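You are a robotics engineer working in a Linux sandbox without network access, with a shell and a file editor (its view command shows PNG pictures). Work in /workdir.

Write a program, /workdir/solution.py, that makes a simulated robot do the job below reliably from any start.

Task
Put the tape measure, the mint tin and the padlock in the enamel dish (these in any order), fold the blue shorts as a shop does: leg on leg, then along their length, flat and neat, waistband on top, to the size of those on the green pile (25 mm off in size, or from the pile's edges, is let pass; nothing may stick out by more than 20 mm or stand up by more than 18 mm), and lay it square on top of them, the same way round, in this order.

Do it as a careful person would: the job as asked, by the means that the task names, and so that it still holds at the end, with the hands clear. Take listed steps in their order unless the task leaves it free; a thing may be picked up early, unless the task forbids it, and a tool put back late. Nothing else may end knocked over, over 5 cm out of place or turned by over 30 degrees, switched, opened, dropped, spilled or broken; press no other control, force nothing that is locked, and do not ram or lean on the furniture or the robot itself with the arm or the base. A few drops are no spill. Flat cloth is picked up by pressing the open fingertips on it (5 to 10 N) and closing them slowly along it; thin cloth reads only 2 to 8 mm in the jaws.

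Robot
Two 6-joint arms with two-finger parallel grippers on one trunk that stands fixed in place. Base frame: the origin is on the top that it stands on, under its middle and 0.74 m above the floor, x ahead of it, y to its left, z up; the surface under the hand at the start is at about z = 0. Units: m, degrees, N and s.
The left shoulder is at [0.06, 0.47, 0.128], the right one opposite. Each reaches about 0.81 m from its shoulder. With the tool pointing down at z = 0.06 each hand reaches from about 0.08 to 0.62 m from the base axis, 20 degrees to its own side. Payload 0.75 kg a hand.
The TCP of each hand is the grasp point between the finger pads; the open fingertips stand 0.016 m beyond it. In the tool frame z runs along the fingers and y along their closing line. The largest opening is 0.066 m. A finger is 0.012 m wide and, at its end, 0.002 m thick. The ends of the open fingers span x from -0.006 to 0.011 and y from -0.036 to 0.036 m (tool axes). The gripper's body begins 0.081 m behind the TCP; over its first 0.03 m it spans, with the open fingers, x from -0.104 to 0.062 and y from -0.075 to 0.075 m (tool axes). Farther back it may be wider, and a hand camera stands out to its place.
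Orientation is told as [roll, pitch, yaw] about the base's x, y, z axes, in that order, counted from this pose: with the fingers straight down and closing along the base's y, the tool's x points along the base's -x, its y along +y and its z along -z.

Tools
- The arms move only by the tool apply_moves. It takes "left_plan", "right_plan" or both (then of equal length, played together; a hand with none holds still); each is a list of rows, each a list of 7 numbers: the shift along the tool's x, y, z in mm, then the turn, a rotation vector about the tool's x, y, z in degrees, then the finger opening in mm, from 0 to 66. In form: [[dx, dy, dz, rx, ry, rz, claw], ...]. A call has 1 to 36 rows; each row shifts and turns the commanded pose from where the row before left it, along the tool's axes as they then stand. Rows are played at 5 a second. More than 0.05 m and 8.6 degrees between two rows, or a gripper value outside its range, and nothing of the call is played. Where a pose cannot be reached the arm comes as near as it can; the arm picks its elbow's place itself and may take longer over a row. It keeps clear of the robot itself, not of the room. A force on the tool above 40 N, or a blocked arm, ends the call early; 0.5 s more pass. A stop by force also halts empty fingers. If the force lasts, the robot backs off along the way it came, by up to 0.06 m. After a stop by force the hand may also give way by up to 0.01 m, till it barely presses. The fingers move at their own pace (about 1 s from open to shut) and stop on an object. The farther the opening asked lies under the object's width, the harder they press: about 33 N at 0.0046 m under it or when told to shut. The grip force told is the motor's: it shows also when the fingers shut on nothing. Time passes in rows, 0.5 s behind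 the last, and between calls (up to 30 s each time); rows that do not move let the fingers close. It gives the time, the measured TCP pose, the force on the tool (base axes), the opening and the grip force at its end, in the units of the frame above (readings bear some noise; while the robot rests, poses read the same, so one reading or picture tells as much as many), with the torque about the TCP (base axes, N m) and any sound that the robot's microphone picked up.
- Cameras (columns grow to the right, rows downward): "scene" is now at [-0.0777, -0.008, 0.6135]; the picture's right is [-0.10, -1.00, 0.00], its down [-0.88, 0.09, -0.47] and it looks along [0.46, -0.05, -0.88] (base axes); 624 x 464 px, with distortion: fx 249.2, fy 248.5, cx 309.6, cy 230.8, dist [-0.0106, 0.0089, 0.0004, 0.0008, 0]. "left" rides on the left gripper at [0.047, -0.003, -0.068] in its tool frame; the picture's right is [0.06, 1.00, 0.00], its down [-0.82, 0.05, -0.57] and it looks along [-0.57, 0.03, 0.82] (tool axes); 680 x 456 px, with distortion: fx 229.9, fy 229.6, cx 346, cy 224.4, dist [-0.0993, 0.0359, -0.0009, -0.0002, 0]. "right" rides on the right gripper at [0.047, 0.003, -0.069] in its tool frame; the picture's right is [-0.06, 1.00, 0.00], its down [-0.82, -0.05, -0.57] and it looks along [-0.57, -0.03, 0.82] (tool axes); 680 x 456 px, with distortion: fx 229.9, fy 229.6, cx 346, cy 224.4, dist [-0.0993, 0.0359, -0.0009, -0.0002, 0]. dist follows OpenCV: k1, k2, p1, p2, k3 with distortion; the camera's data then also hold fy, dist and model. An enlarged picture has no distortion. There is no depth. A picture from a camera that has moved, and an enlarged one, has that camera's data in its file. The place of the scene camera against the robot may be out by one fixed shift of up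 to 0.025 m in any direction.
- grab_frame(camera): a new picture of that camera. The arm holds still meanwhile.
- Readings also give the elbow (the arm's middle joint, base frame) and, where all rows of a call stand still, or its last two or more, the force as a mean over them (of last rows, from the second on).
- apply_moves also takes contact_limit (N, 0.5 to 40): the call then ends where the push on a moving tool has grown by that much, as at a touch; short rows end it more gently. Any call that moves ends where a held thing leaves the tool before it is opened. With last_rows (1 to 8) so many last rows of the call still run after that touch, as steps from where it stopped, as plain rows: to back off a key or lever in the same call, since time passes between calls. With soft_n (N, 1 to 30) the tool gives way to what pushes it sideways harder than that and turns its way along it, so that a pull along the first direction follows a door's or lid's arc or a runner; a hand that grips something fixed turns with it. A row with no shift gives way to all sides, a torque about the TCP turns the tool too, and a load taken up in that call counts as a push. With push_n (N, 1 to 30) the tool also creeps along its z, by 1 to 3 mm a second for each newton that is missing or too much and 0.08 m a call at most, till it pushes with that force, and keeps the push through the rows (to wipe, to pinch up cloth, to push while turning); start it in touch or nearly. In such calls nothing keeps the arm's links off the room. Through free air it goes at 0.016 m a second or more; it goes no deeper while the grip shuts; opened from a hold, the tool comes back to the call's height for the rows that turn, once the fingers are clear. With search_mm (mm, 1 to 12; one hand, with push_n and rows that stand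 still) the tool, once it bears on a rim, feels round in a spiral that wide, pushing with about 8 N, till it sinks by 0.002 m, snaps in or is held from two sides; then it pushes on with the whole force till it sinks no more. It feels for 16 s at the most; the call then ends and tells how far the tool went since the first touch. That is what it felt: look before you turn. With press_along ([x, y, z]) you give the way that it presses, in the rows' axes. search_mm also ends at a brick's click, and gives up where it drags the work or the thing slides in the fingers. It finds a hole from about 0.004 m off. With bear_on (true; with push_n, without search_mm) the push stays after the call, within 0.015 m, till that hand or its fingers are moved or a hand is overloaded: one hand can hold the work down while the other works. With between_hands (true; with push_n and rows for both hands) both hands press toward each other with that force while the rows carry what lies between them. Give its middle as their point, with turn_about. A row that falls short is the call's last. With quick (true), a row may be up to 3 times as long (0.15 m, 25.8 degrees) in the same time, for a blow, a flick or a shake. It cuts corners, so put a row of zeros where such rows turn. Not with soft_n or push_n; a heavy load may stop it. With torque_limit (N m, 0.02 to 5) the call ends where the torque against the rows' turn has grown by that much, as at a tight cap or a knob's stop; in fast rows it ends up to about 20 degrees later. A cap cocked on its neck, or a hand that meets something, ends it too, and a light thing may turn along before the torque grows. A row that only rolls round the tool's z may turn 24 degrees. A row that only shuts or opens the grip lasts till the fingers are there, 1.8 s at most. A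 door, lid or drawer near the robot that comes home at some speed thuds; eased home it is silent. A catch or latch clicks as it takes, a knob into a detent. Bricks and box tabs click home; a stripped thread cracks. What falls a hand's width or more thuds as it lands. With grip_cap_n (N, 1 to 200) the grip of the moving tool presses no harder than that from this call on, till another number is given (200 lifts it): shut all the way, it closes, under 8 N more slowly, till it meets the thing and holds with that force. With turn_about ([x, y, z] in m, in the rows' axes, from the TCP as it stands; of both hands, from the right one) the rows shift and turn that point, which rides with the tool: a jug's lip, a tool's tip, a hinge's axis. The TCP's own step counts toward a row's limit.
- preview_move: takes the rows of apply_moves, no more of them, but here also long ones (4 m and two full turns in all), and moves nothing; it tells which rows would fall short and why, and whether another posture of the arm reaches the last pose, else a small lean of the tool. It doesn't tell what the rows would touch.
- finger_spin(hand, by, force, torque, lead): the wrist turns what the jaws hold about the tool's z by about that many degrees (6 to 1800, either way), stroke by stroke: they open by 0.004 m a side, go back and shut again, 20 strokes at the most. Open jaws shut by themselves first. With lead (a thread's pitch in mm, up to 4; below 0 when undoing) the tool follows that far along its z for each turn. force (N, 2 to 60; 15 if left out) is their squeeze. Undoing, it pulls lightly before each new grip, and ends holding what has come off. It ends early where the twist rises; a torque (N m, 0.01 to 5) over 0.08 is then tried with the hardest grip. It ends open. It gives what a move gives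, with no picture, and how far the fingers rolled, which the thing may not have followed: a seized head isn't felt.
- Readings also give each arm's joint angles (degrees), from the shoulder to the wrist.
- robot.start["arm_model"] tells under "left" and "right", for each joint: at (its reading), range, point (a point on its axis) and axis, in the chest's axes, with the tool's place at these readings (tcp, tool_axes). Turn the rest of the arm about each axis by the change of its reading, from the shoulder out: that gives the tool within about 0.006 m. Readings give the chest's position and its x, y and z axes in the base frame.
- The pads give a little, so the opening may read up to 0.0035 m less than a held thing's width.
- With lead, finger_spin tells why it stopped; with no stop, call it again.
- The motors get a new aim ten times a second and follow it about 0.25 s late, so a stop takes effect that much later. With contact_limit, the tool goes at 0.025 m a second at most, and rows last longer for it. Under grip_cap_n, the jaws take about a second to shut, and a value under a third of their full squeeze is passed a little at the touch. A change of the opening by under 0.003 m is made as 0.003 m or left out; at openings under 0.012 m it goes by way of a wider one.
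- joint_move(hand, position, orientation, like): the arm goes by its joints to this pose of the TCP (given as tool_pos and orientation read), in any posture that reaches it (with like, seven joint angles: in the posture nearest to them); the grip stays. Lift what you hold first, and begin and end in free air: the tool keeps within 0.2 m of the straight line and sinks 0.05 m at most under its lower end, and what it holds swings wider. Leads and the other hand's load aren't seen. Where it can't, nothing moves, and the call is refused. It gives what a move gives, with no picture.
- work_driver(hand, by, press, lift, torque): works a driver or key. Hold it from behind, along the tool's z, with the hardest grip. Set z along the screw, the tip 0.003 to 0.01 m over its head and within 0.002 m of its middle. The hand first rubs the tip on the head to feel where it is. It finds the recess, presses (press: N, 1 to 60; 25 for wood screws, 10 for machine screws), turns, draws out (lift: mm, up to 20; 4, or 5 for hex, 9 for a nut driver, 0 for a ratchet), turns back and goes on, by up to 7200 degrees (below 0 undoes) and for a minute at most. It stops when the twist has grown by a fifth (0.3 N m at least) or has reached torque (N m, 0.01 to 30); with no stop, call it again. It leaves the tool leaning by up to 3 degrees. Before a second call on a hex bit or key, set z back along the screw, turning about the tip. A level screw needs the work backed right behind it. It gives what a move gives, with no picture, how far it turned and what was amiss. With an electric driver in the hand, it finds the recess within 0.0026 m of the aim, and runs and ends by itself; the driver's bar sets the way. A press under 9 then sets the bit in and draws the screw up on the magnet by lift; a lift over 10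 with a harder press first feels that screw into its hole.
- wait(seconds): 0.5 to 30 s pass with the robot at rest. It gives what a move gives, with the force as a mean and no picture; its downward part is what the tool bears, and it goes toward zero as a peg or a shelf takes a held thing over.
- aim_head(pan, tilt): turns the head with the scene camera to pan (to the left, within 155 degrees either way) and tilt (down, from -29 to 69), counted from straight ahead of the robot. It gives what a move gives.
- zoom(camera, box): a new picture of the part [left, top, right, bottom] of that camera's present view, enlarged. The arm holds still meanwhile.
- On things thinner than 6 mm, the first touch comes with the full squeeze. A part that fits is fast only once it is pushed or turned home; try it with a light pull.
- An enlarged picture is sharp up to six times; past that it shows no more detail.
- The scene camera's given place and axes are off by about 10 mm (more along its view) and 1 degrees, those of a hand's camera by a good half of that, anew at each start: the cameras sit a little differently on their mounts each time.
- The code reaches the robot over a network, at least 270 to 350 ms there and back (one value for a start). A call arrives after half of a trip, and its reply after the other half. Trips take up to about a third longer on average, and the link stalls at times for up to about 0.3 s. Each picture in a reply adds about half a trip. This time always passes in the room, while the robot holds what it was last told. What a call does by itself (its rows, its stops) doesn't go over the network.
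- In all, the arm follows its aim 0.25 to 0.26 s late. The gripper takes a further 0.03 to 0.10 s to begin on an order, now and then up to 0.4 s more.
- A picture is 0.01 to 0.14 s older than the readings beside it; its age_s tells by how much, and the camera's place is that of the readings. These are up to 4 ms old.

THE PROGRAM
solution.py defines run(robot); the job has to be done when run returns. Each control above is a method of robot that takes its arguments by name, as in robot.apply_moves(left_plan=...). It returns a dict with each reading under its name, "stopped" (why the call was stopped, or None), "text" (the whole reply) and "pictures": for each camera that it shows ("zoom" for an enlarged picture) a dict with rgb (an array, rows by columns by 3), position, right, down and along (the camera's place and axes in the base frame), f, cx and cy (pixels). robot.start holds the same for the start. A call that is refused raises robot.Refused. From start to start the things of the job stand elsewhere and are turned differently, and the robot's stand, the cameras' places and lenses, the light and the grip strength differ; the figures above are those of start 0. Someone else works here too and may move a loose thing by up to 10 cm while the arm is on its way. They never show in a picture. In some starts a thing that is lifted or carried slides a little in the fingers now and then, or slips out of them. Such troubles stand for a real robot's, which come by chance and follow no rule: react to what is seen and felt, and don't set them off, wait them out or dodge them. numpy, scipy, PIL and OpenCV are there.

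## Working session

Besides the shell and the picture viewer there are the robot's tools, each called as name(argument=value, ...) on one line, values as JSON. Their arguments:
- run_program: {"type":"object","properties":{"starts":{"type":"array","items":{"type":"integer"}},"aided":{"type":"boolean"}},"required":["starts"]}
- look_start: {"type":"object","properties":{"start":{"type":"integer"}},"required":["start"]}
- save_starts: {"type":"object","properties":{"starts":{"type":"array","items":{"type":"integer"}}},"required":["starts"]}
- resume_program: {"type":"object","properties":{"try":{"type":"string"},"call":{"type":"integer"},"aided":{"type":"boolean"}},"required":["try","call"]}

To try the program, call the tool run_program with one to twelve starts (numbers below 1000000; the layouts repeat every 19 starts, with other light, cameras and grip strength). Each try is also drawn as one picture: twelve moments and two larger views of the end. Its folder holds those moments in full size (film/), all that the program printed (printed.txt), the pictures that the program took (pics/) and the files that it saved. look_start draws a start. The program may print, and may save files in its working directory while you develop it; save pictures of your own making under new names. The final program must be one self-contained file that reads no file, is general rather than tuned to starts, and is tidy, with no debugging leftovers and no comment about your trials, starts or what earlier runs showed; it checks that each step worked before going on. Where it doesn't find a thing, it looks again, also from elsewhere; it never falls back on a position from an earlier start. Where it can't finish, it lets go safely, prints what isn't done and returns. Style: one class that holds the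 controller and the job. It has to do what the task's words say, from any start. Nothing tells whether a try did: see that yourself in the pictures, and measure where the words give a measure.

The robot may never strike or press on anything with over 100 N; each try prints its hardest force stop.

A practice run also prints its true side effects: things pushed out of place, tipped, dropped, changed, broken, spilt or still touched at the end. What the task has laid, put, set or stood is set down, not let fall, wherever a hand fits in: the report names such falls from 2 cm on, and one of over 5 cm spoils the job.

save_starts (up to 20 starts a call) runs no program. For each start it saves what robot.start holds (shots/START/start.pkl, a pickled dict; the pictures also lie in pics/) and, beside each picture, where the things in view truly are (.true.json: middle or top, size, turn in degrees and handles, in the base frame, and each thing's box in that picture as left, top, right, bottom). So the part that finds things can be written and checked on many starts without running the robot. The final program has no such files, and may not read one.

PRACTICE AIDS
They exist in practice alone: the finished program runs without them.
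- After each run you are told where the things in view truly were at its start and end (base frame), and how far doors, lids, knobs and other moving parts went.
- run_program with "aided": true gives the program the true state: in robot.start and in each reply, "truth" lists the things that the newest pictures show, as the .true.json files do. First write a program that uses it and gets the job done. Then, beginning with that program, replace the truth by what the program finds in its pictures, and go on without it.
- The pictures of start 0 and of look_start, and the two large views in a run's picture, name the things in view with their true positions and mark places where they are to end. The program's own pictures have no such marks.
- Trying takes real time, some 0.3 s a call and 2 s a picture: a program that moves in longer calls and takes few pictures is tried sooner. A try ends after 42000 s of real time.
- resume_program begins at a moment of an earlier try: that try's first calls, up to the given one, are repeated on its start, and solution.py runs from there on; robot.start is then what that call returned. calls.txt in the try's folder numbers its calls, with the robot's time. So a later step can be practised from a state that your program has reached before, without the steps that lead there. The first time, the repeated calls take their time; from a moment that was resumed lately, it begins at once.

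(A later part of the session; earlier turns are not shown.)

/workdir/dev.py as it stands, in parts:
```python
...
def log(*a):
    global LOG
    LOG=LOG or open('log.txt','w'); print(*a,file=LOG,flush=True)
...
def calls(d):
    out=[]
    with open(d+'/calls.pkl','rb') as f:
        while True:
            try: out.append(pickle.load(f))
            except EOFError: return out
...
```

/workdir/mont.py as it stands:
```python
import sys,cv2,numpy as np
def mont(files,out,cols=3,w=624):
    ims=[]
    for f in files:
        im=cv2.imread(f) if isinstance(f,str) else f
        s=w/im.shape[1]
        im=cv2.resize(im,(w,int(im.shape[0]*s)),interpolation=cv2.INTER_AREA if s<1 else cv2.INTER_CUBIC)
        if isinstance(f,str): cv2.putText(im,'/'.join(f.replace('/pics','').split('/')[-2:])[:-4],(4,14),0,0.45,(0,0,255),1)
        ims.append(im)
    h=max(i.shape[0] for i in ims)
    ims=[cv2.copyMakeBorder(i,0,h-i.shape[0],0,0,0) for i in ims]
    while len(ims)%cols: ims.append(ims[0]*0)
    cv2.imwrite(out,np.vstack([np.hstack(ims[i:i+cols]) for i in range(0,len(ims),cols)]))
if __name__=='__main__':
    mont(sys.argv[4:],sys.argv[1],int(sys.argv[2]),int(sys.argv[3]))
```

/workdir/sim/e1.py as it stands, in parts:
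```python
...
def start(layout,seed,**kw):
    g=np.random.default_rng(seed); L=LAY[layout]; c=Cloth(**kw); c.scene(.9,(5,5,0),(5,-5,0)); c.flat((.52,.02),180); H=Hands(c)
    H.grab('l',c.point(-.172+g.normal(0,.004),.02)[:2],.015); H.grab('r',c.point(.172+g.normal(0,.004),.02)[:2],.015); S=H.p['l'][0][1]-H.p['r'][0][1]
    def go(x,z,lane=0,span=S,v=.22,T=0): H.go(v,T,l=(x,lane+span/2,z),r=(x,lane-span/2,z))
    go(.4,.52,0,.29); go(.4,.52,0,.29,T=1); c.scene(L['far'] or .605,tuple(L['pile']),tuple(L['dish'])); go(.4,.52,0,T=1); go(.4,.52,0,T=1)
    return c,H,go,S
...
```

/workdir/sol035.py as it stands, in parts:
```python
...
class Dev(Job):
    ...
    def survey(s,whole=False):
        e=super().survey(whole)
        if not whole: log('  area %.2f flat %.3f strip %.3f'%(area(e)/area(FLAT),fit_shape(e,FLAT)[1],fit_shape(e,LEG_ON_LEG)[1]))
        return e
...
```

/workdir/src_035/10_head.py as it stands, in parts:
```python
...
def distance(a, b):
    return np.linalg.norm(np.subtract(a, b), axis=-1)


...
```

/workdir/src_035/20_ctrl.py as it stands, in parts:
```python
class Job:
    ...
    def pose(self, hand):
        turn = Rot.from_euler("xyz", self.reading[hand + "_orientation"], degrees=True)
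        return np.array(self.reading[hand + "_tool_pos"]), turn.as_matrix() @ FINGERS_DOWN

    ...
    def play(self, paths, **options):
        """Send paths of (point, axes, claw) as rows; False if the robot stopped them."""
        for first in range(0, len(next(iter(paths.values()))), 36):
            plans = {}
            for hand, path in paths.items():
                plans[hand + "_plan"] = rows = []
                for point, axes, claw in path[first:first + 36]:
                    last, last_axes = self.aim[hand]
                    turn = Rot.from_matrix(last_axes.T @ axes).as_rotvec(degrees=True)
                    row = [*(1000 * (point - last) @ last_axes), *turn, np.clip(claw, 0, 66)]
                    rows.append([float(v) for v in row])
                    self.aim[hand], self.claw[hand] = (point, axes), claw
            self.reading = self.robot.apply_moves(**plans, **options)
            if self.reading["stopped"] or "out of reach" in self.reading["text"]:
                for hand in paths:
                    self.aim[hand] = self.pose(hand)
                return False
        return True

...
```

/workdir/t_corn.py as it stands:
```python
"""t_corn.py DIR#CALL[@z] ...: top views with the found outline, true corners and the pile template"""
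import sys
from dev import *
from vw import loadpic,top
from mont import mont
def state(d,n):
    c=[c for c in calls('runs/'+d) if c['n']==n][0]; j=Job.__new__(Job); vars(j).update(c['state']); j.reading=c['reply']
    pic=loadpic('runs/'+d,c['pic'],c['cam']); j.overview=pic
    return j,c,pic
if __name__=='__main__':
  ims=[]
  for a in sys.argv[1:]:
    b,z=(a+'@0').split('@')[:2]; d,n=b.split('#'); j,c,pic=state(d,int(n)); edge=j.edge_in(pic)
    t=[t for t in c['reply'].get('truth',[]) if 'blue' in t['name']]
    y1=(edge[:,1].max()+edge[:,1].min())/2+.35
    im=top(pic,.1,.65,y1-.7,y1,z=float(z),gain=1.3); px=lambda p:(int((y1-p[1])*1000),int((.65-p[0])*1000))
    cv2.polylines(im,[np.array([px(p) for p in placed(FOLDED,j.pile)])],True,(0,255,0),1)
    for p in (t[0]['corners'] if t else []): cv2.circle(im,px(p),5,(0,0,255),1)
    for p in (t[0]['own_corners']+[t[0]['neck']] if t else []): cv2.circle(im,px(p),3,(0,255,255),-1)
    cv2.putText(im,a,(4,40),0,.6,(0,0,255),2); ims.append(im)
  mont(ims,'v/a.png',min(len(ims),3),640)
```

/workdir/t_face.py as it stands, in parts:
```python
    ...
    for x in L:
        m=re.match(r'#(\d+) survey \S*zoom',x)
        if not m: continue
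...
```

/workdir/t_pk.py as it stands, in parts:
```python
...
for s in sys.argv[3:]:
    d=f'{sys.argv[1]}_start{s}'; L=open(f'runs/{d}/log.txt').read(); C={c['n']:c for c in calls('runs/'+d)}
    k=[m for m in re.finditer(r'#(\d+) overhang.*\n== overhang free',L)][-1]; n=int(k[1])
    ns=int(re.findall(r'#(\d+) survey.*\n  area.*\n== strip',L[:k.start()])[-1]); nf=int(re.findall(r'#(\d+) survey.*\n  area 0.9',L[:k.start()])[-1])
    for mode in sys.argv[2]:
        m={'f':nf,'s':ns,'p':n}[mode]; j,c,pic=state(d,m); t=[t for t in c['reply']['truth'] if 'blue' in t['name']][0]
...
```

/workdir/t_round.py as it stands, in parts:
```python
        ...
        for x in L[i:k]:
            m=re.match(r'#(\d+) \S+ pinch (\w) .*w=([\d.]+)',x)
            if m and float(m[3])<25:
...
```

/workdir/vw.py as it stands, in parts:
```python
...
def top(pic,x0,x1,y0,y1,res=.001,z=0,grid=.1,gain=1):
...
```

View /workdir/v/a.png

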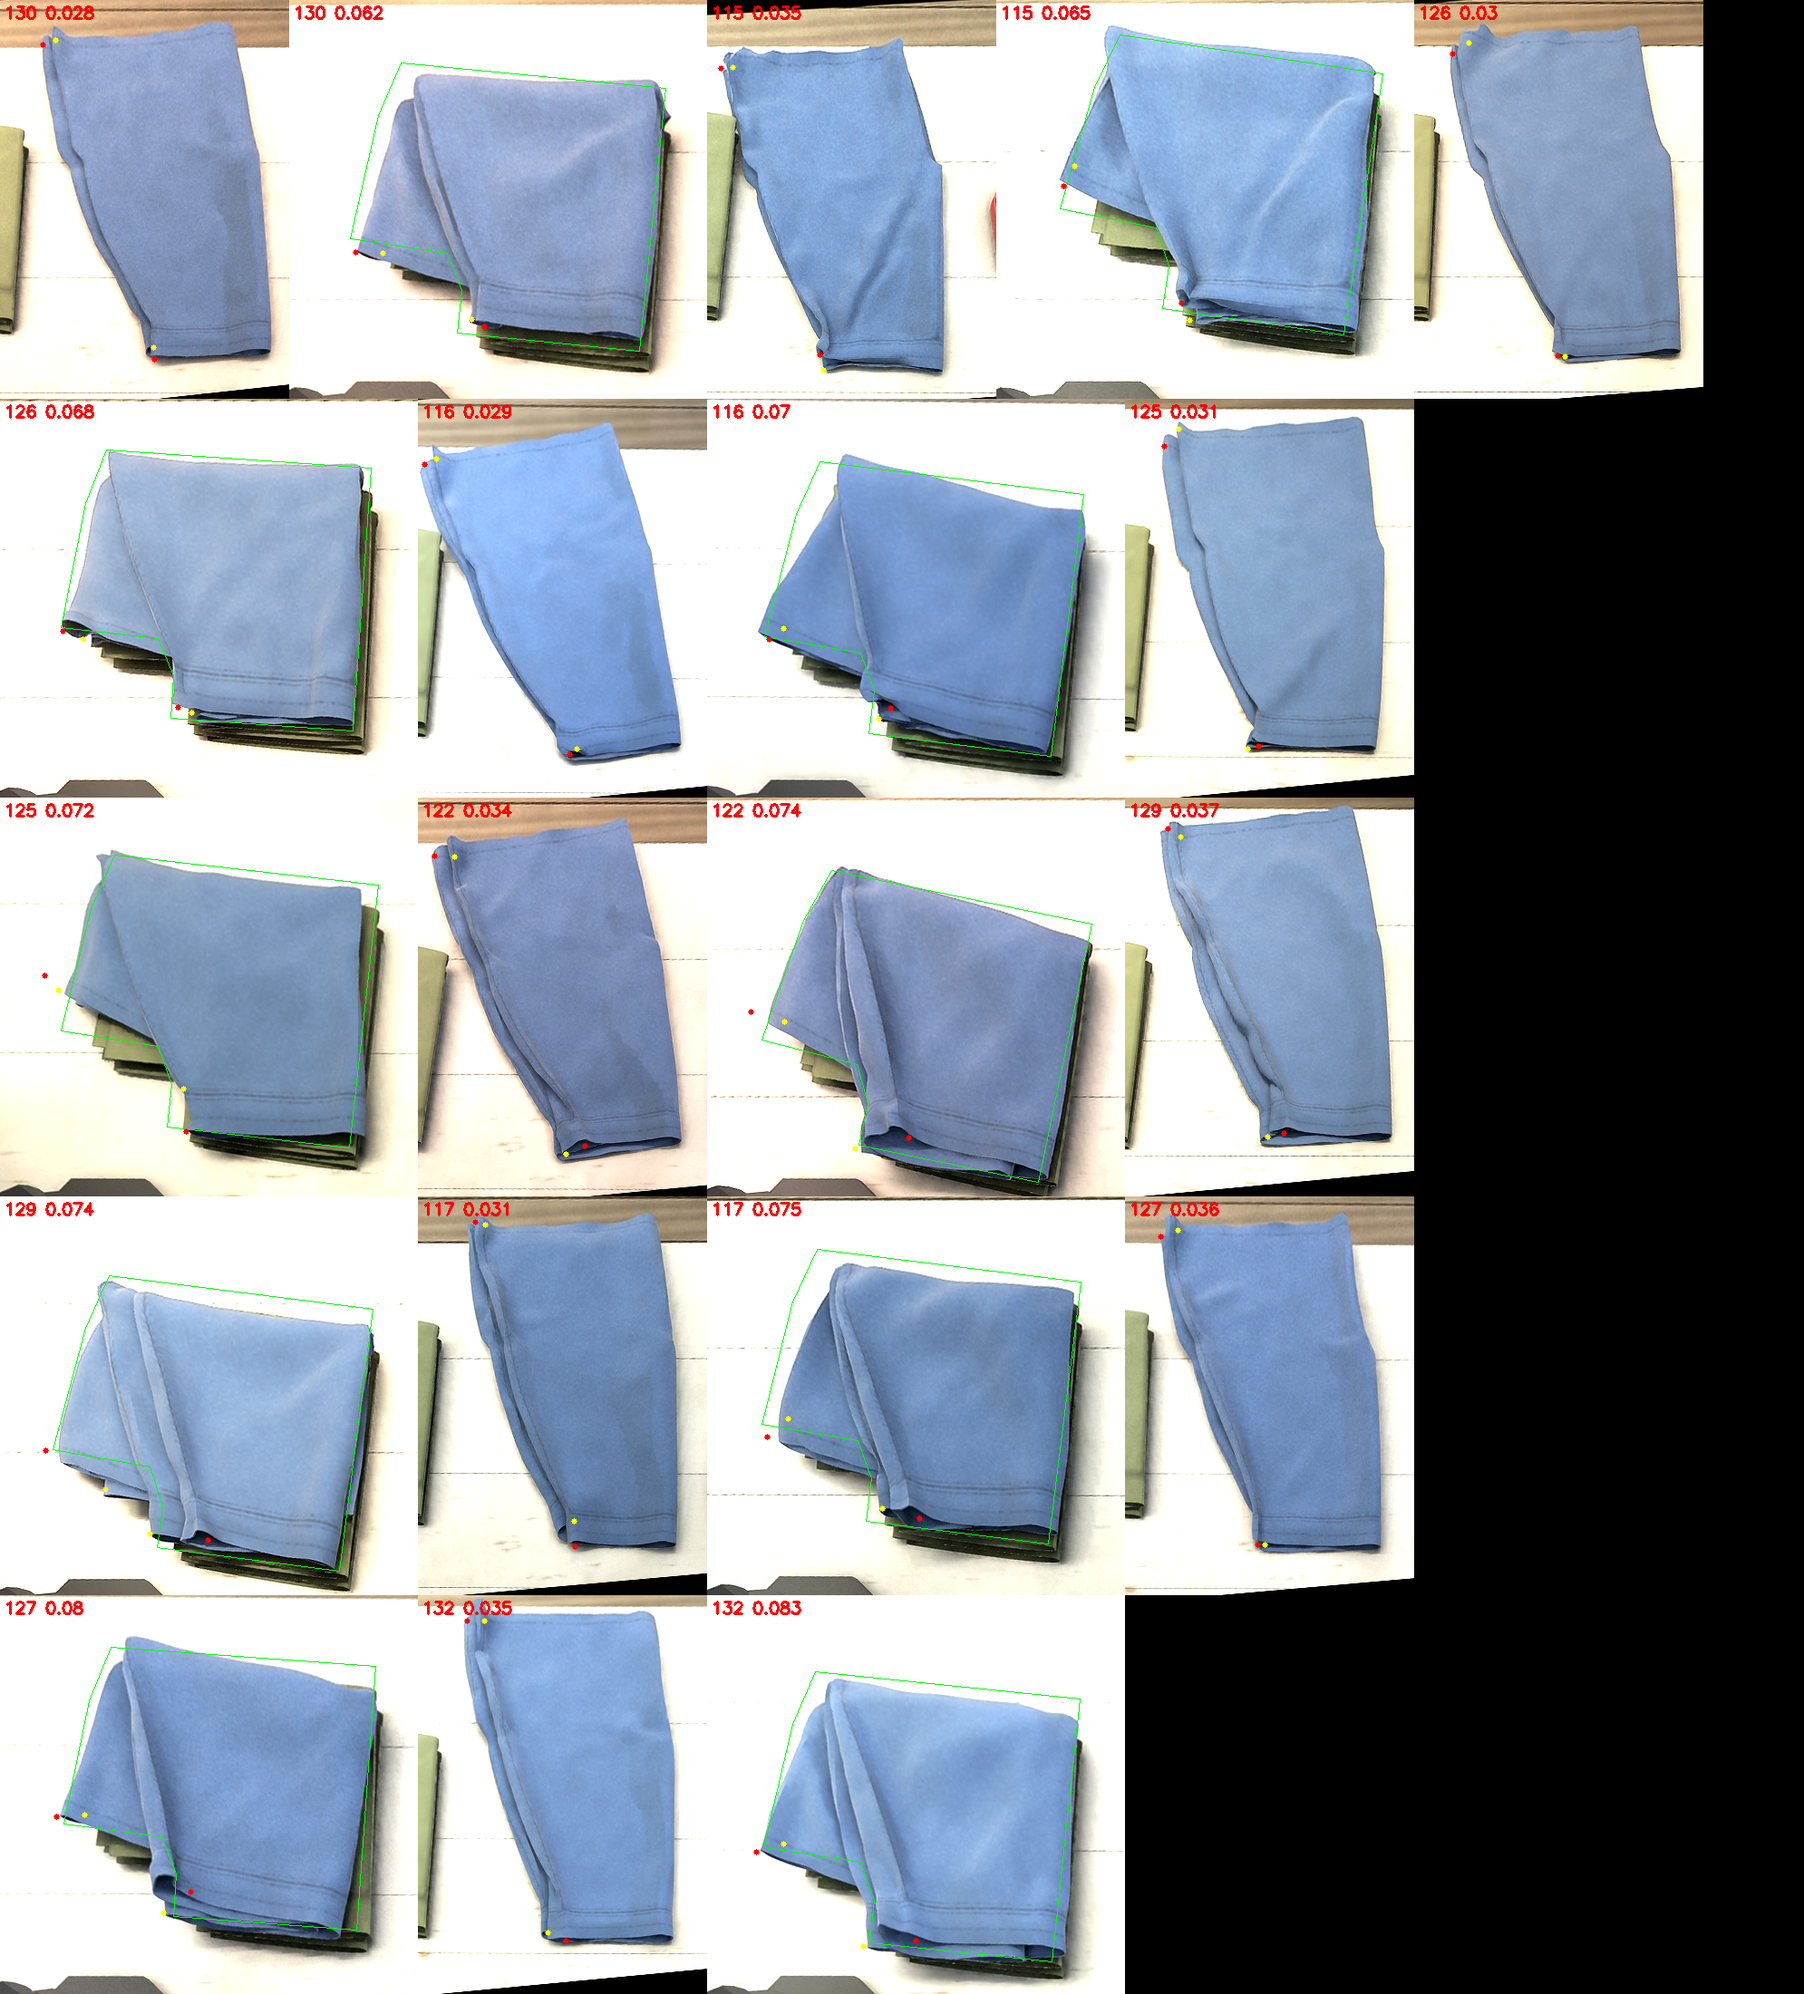

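```bash
cd /workdir && export OMP_NUM_THREADS=1; cat > t_mid.py <<'E'
import re
from t_corn import *
ims=[]
for s in sys.argv[2:]:
    d=f'{sys.argv[1]}_start{s}'; L=open(f'runs/{d}/log.txt').read()
    k=list(re.finditer(r'#(\d+) survey.*\n  area 0.9',L))[-1]; T=L[k.start():]; T=T[:T.index('  area',400)]
    n=int(re.findall(r'#(\d+) survey \S*zoom',T)[1]); C={c['n']:c for c in calls('runs/'+d)}
    sp=[round(1000*distance(*[np.array(c['reply'][h+'_tool_pos'])+TIP*c['aim'][h][1][:,2] for h in HANDS])) for q,c in C.items() if int(k[1])<q<n+5 and c['name']=='apply_moves']
    print(s,'span',sp,'w',re.findall(r'w=([\d.]+)',T)[:10],'F',re.findall(r'carry \w .*F=\[(\S+),',T))
    j,c,pic=state(d,int(k[1])); a=top(pic,.06,.64,-.28,.02,res=.0013,z=.005,gain=1.4,grid=0)[:440]
    b=cv2.imread(f"runs/{d}/pics/{C[n]['pic']}"); b=cv2.resize(np.clip(b*1.5,0,255).astype(np.uint8),None,fx=440/b.shape[0],fy=440/b.shape[0]); b=cv2.copyMakeBorder(b,0,0,0,max(0,420-b.shape[1]),0)[:440,-420:]
    im=np.hstack([a,b]); cv2.putText(im,s,(4,20),0,.7,(0,0,255),2); ims.append(im)
mont(ims,'v/a.png',3,650)
E
python t_mid.py 035 130 126 125 116 115 127 122 129 132 117
```

```text
130 span [428, 428, 435, 418, 423, 423, 421] w ['33.9', '34.7', '3.5', '1.8', '2.8', '1.8', '2.8', '1.8', '2.8', '1.8'] F ['0.1', '-7.0', '1.1', '-6.0']
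126 span [415, 416, 421, 418, 424, 423, 413] w ['35.4', '37.2', '6.6', '5.8', '7.0', '1.8', '6.8', '1.8', '6.8', '1.8'] F ['-0.9', '-7.7', '2.0', '-5.6']
125 span [433, 433, 442, 396, 405, 404, 395] w ['34.9', '36.3', '6.9', '1.7', '2.9', '1.7', '2.9', '1.7', '2.9', '1.7'] F ['0.1', '-5.1', '1.0', '-6.7']
116 span [412, 414, 422, 413, 417, 416, 420] w ['36.4', '36.0', '5.3', '3.2', '2.8', '1.8', '2.8', '2.1', '2.8', '1.8'] F ['-1.4', '-6.9', '0.2', '-5.1']
115 span [422, 420, 432, 412, 410, 410, 396] w ['34.7', '35.3', '5.3', '2.2', '3.1', '2.2', '3.1', '2.2', '3.1', '2.2'] F ['-0.3', '-6.5', '-0.1', '-6.4']
127 span [432, 434, 439, 426, 432, 431, 424] w ['35.9', '34.3', '4.6', '2.6', '2.6', '2.4', '2.6', '2.6', '2.6', '2.6'] F ['-0.6', '-6.2', '0.4', '-6.1']
122 span [433, 437, 445, 421, 428, 429, 414] w ['36.2', '35.8', '7.0', '2.0', '7.0', '1.8', '7.0', '2.0', '7.0', '2.0'] F ['-1.1', '-7.4', '0.0', '-5.6']
129 span [426, 426, 433, 404, 410, 409, 394] w ['36.2', '37.1', '4.2', '2.6', '1.6', '2.6', '1.6', '2.9', '1.6', '3.2'] F ['0.2', '-7.7', '0.2', '-6.8']
132 span [430, 434, 430, 429, 433, 421, 424, 425, 420] w ['35.8', '35.0', '5.9', '0.0', '42.0', '2.5', '2.8', '2.5', '2.8', '2.5'] F ['0.7', '-6.6', '1.3', '-6.1']
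117 span [427, 430, 427, 429, 425, 417, 418, 418, 418] w ['34.0', '34.8', '7.3', '0.0', '42.0', '4.0', '2.5', '2.5', '2.5', '3.0'] F ['0.0', '-8.3', '2.8', '-6.6']
```

View /workdir/v/a.png

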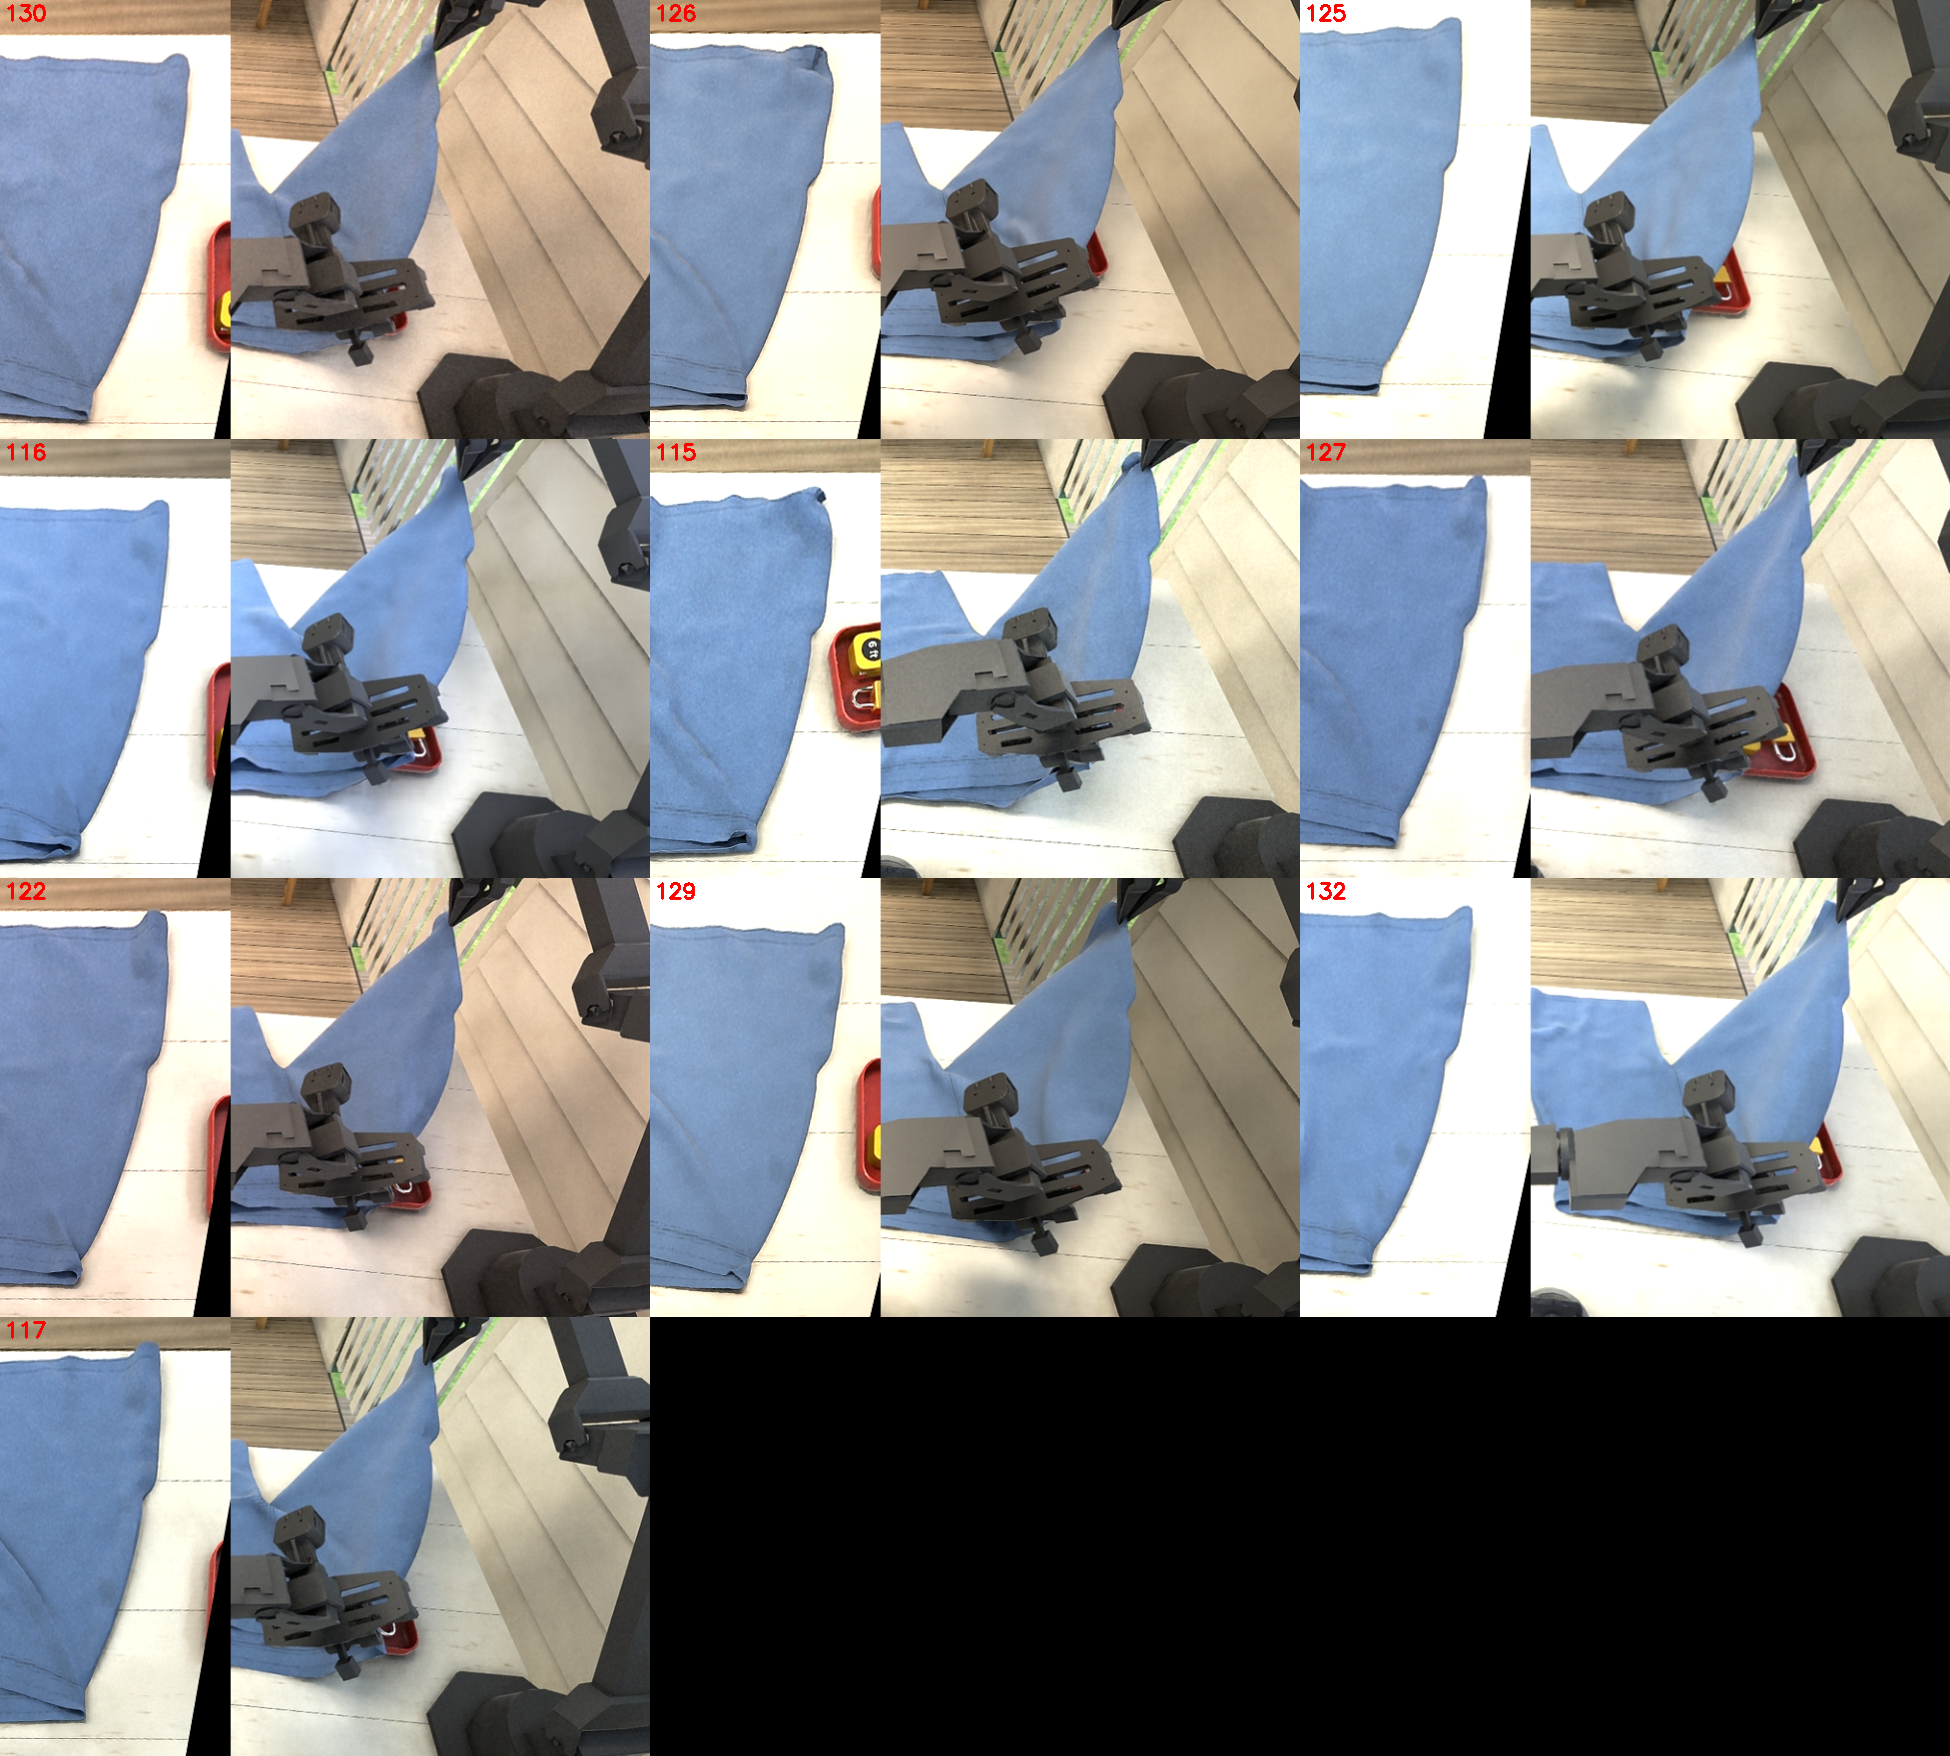

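```bash
cd /workdir && ls && wc -l src/* job.py && cat src/10_head.py
```

```text
__pycache__
brief.sh
build.sh
cal1.py
dev.py
e1.py
e34a.py
e34b.py
e34c.py
e34d.py
e34e.py
e34f.py
e35a.py
ed.py
film.py
job.py
lab1.py
lab2.py
lab3.py
lab4.py
lab5.py
lab6.py
lab7.py
lab8.py
lab9.py
layouts.json
lib0.py
mont.py
pick.py
pics
runs
shots
show.sh
sim
sol007.py
sol011.py
sol012.py
sol015.py
sol033.py
sol034.py
sol035.py
solution.py
src
src_011
src_015
src_024
src_029
src_032
src_033
src_034
src_035
start0
t_band.py
t_band2.py
t_corn.py
t_dish.py
t_face.py
t_fric.py
t_grip.py
t_heap.py
t_holds.py
t_k.py
t_meas.py
t_mid.py
t_ol.py
t_pf.py
t_pinch.py
t_pk.py
t_pl.py
t_pl2.py
t_pl3.py
t_pl4.py
t_pm.py
t_push.py
t_round.py
t_st.py
t_things.py
t_trip.sh
t_w.py
v
vw.py
   235 src/10_head.py
   228 src/20_ctrl.py
   165 src/30_things.py
   638 src/40_cloth.py
     3 src/90_run.py
  1269 job.py
  2538 total
"""Put three small things in the dish, then spread, fold and stack the blue shorts."""
from collections import namedtuple
from itertools import product

import cv2
import numpy as np
from scipy import ndimage
from scipy.optimize import least_squares
from scipy.spatial import cKDTree
from scipy.spatial.transform import Rotation as Rot

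HANDS = ("left", "right")
SIDE = {"left": 1, "right": -1}
OTHER = {"left": "right", "right": "left"}
SHOULDER = {h: np.array([0.06, 0.47 * SIDE[h], 0.128]) for h in HANDS}
UPPER_ARM, FOREARM, WRIST, FARTHEST = 0.3058, 0.300, 0.200, 0.783
FINGERS_DOWN = np.diag([-1.0, 1.0, -1.0])
TIP = 0.016
UP = np.array([0.0, 0.0, 1.0])
ROW_S = 0.2
# The part of the table that the camera's own post hides.
POST = [(0.06, 0.05, 0), (0.06, -0.05, 0), (-0.14, -0.10, 0), (-0.14, 0.10, 0)]
REST_POSTURE = {"left": [-49, -20, 0, 110, 0, 92, -80], "right": [-11, -19, 0, 97, 0, 103, -42]}

# Colour, size (across the grip, along it, height) and corner radius.
DISH_SIZE, DISH_FLOOR = (0.160, 0.125, 0.025), 0.004
LOOKS = {
    "padlock": ("yellow", (0.036, 0.032, 0.016), 0.003),
    "mint tin": ("mint", (0.036, 0.058, 0.018), 0.005),
    "tape measure": ("yellow", (0.046, 0.046, 0.020), 0.012),
    "dish": ("red", DISH_SIZE, 0.025),
}
# Places in the dish: along it, across it, and the direction of the grip.
SLOTS = {"padlock": (-0.016, -0.027, 90), "mint tin": (0.041, 0.0, 0), "tape measure": (-0.030, 0.024, 0)}

# Outlines of the shorts, counted from the middle of the waist: along the legs, and to the left.
LENGTH = 0.48
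SIDE_SEAM = np.array([(0, 0.187), (0.045, 0.187), (0.085, 0.212), (0.16, 0.244), (0.22, 0.263),
                      (0.278, 0.278), (0.36, 0.293), (LENGTH, 0.308)])
INSEAM = np.array([(LENGTH, 0.05), (0.29, 0)])
LEG_ON_LEG = np.vstack([SIDE_SEAM, INSEAM, (0, 0)])
FLAT = np.vstack([LEG_ON_LEG[:-1], LEG_ON_LEG[-3::-1] * (1, -1)])
FOLDED_LENGTH = 0.278
FOLDED = np.array([(0, 0), (0, 0.193), (0.045, 0.193), (0.083, 0.212), (0.088, 0.315), (0.22, 0.298),
                   (FOLDED_LENGTH, 0.280), (FOLDED_LENGTH, 0)])
PILE_TOP = 0.032
EDGE_STEP = 0.004
# The line of the second fold runs a little aslant, which swings the hem's corner outward.
FOLD_AT = {"left": 0.261, "right": 0.251}
ABOVE_HEM = 0.045
# How far a hand follows its outer finger while they close on an edge.
CLOSING_SHIFT = 0.013
# The pile's middle, and how far from there its weight rests.
PILE_MIDDLE, PILE_SPREAD = np.array([0.133, 0.149]), 0.122
# The stretches of its right and left side that can be pushed, each with the bearing square to it.
PILE_SIDES = [((0.055, 0), (0.211, 0), 90), ((0.230, 0.297), (0.125, 0.310), -97)]
# Places of the pile: clear of the spread shorts, and within reach of both hands.
PILE_ASIDE, PILE_AT_HAND = (np.array([0.245, 0.430]), 0), (np.array([0.186, 0.198]), -10)
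# The way of the second fold onto the pile, hems first: short of its end, and above the pile.
LANDING = [[(0.256, 0.29)], [(0.256, 0.22), (0.186, 0.15)], [(0.078, 0.09), (0.015, 0.045)]]
# How far each hand leans inward meanwhile, so that the pinched edge does not curl up.
FOLD_LEAN = {"left": 55, "right": 20}
# Where the hands end when they lay the shorts out.
NEAR, WAIST_AT, SPREAD_LANE, FOLDING_LANE = 0.135, 0.122, 0.04, 0.09
# The way that the waist faces when the shorts are laid across the table.
ACROSS = -105
# The pull that stretches them, how fast each newton of it parts the hands, and the widest hold.
TENSION, CREEP, WIDEST = 7, 0.0056, 0.56

# So many two-handed rounds are tried before the shorts are shaken out by one hand.
PATIENCE = 6

# What the jaws read at the least on one layer of cloth, and on both legs.
ONE_LAYER, BOTH_LEGS = 0.0003, 0.0028

# Where to pinch, the hand's turn, its opening, the side of the fingers on which the cloth lies (0 for both),
# and how much cloth it has to catch.
Grip = namedtuple("Grip", "point yaw opening side least", defaults=[54, 0, ONE_LAYER])
# Where to push the pile, the bearing square to its side there, how far off that bearing, and how far.
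Push = namedtuple("Push", "spot square skew length")


class Unfinished(Exception):
    """A step of the job cannot be completed."""


class Setback(Exception):
    """A move with the cloth went wrong, and it has to be looked at again."""


def unit(v):
    v = np.asarray(v, float)
    return v / max(np.linalg.norm(v), 1e-12)


def heading(degrees):
    return np.array([np.cos(np.radians(degrees)), np.sin(np.radians(degrees))])


def bearing(v):
    return np.degrees(np.arctan2(v[1], v[0]))


def wrap(degrees, period=360):
    return (degrees + period / 2) % period - period / 2


def turned(points, degrees):
    c, s = heading(degrees)
    return np.asarray(points, float) @ np.array([[c, s], [-s, c]])


def at(xy, z):
    return np.array([xy[0], xy[1], z], float)


def tool_axes(yaw, lean=0.0, toward=0.0):
    """Fingers down and turned by yaw, then leaned so that they point toward a bearing."""
    axis = at(heading(toward - 90), 0)
    turn = Rot.from_rotvec(np.radians(lean) * axis) * Rot.from_euler("z", yaw, degrees=True)
    return turn.as_matrix() @ FINGERS_DOWN


def project(pic, points):
    local = (np.reshape(points, (-1, 3)) - pic["position"]) @ pic["axes"].T
    flat = local[:, :2] / np.maximum(local[:, 2:], 1e-3)
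    r2 = np.minimum((flat ** 2).sum(1, keepdims=True), 9)
    return flat * (1 + pic["dist"][0] * r2 + pic["dist"][1] * r2 ** 2) * pic["focal"] + pic["centre"]


def on_plane(pic, pixels, z=0.0):
    """Where the rays through these pixels meet the level z."""
    bent = flat = (np.reshape(pixels, (-1, 2)) - pic["centre"]) / pic["focal"]
    for _ in range(6):
        r2 = (flat ** 2).sum(1, keepdims=True)
        flat = bent / (1 + pic["dist"][0] * r2 + pic["dist"][1] * r2 ** 2)
    rays = np.c_[flat, np.ones(len(flat))] @ pic["axes"]
    return (pic["position"] + rays * ((z - pic["position"][2]) / rays[:, 2])[:, None])[:, :2]


def colour_mask(rgb, colour):
    """Pixels of a colour, in a picture that is balanced so that the table is white."""
    r, g, b = np.moveaxis(rgb + 0.02, -1, 0)
    rules = {
        "blue": lambda: (b > 1.33 * r) & (b > 1.12 * g),
        "red": lambda: (r > 1.7 * g) & (g < 1.45 * b),
        "yellow": lambda: (r > 1.9 * b) & (g > 1.5 * b) & (r > g),
        "mint": lambda: (g > 1.35 * r) & (g > 0.97 * b) & (b > r),
        "olive": lambda: (g > 1.15 * b) & (g > 0.96 * r) & (r > 1.05 * b),
    }
    return cv2.morphologyEx(rules[colour]().astype(np.uint8), cv2.MORPH_OPEN, np.ones((3, 3)))


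def outlines(mask):
    """Outer contours of a mask, the largest first."""
    found = cv2.findContours(mask, cv2.RETR_EXTERNAL, cv2.CHAIN_APPROX_NONE)[0]
    return [c[:, 0] for c in sorted(found, key=cv2.contourArea, reverse=True) if len(c) > 12]


def area(points):
    return cv2.contourArea(np.float32(points))


def centroid(outline):
    moments = cv2.moments(np.float32(outline) * 1000)
    return np.array([moments["m10"], moments["m01"]]) / max(moments["m00"], 1) / 1000


def depth_in(outline, point):
    """How far a point lies inside an outline; negative outside it."""
    return cv2.pointPolygonTest(np.float32(outline), (float(point[0]), float(point[1])), True)


def distance(a, b):
    return np.linalg.norm(np.subtract(a, b), axis=-1)


def placed(points, place):
    """Points of a thing's own frame in the base frame; place is its origin and turn."""
    return place[0] + turned(points, place[1])


def within(points, place):
    return turned(np.subtract(points, place[0]), -place[1])


def resampled(outline):
    """An outline as evenly spaced points, counterclockwise."""
    closed = np.vstack([outline, outline[:1]])
    run = np.r_[0, np.cumsum(distance(closed[1:], closed[:-1]))]
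    points = np.array([np.interp(np.arange(0, run[-1], EDGE_STEP), run, c) for c in closed.T]).T
    return points if cv2.contourArea(np.float32(points), True) > 0 else points[::-1]


def inward(edge, span):
    """For each point of an edge, the direction into the shape."""
    chord = np.roll(edge, -span, 0) - np.roll(edge, span, 0)
    return turned(chord / np.maximum(distance(chord, 0), 1e-9)[:, None], 90)


def fit_shape(edge, shape):
    """The place of a shape that suits an edge best, and the widest gaps that remain."""
    model = resampled(shape)
    model_tree, edge_tree = cKDTree(model), cKDTree(edge)
    fits = []
    for yaw in (-30, 0, 30):
        place = centroid(edge) - turned(centroid(model), yaw), yaw
        for _ in range(16):
            (out, nearest), (back, seen) = model_tree.query(within(edge, place)), edge_tree.query(placed(model, place))
            gaps, own, real = np.r_[out, back], np.r_[model[nearest], model], np.r_[edge, edge[seen]]
            weight = 1 / (0.005 + gaps)
            own_mean, real_mean = weight @ own / weight.sum(), weight @ real / weight.sum()
            m = (own - own_mean).T * weight @ (real - real_mean)
            yaw = bearing((m[0, 0] + m[1, 1], m[0, 1] - m[1, 0]))
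            place = real_mean - turned(own_mean, yaw), yaw
        fits.append((gaps.mean(), place, np.percentile(gaps, 97)))
    return min(fits, key=lambda fit: fit[0])[1:]


def pushed(place, push, part=1):
    """The place of the pile after a part of a push, which takes it along an arc."""
    length, way = part * push.length, push.square + push.skew
    turn = np.degrees(length * (push.spot - PILE_MIDDLE) @ heading(way - 90) / PILE_SPREAD ** 2)
    middle = PILE_MIDDLE + length * np.sinc(turn / 360) * heading(way + turn / 2)
    return placed(middle - turned(PILE_MIDDLE, turn), place), place[1] + turn


def centred(place):
    """A place of the pile as the x and y of its middle, and its turn."""
    return np.r_[placed(PILE_MIDDLE, place), place[1]]


def mismatch(place, goal, tolerance):
    """How far apart two places of the pile are, in tolerances of x, y and turn."""
    return np.linalg.norm((centred(place) - centred(goal)) / tolerance)
```

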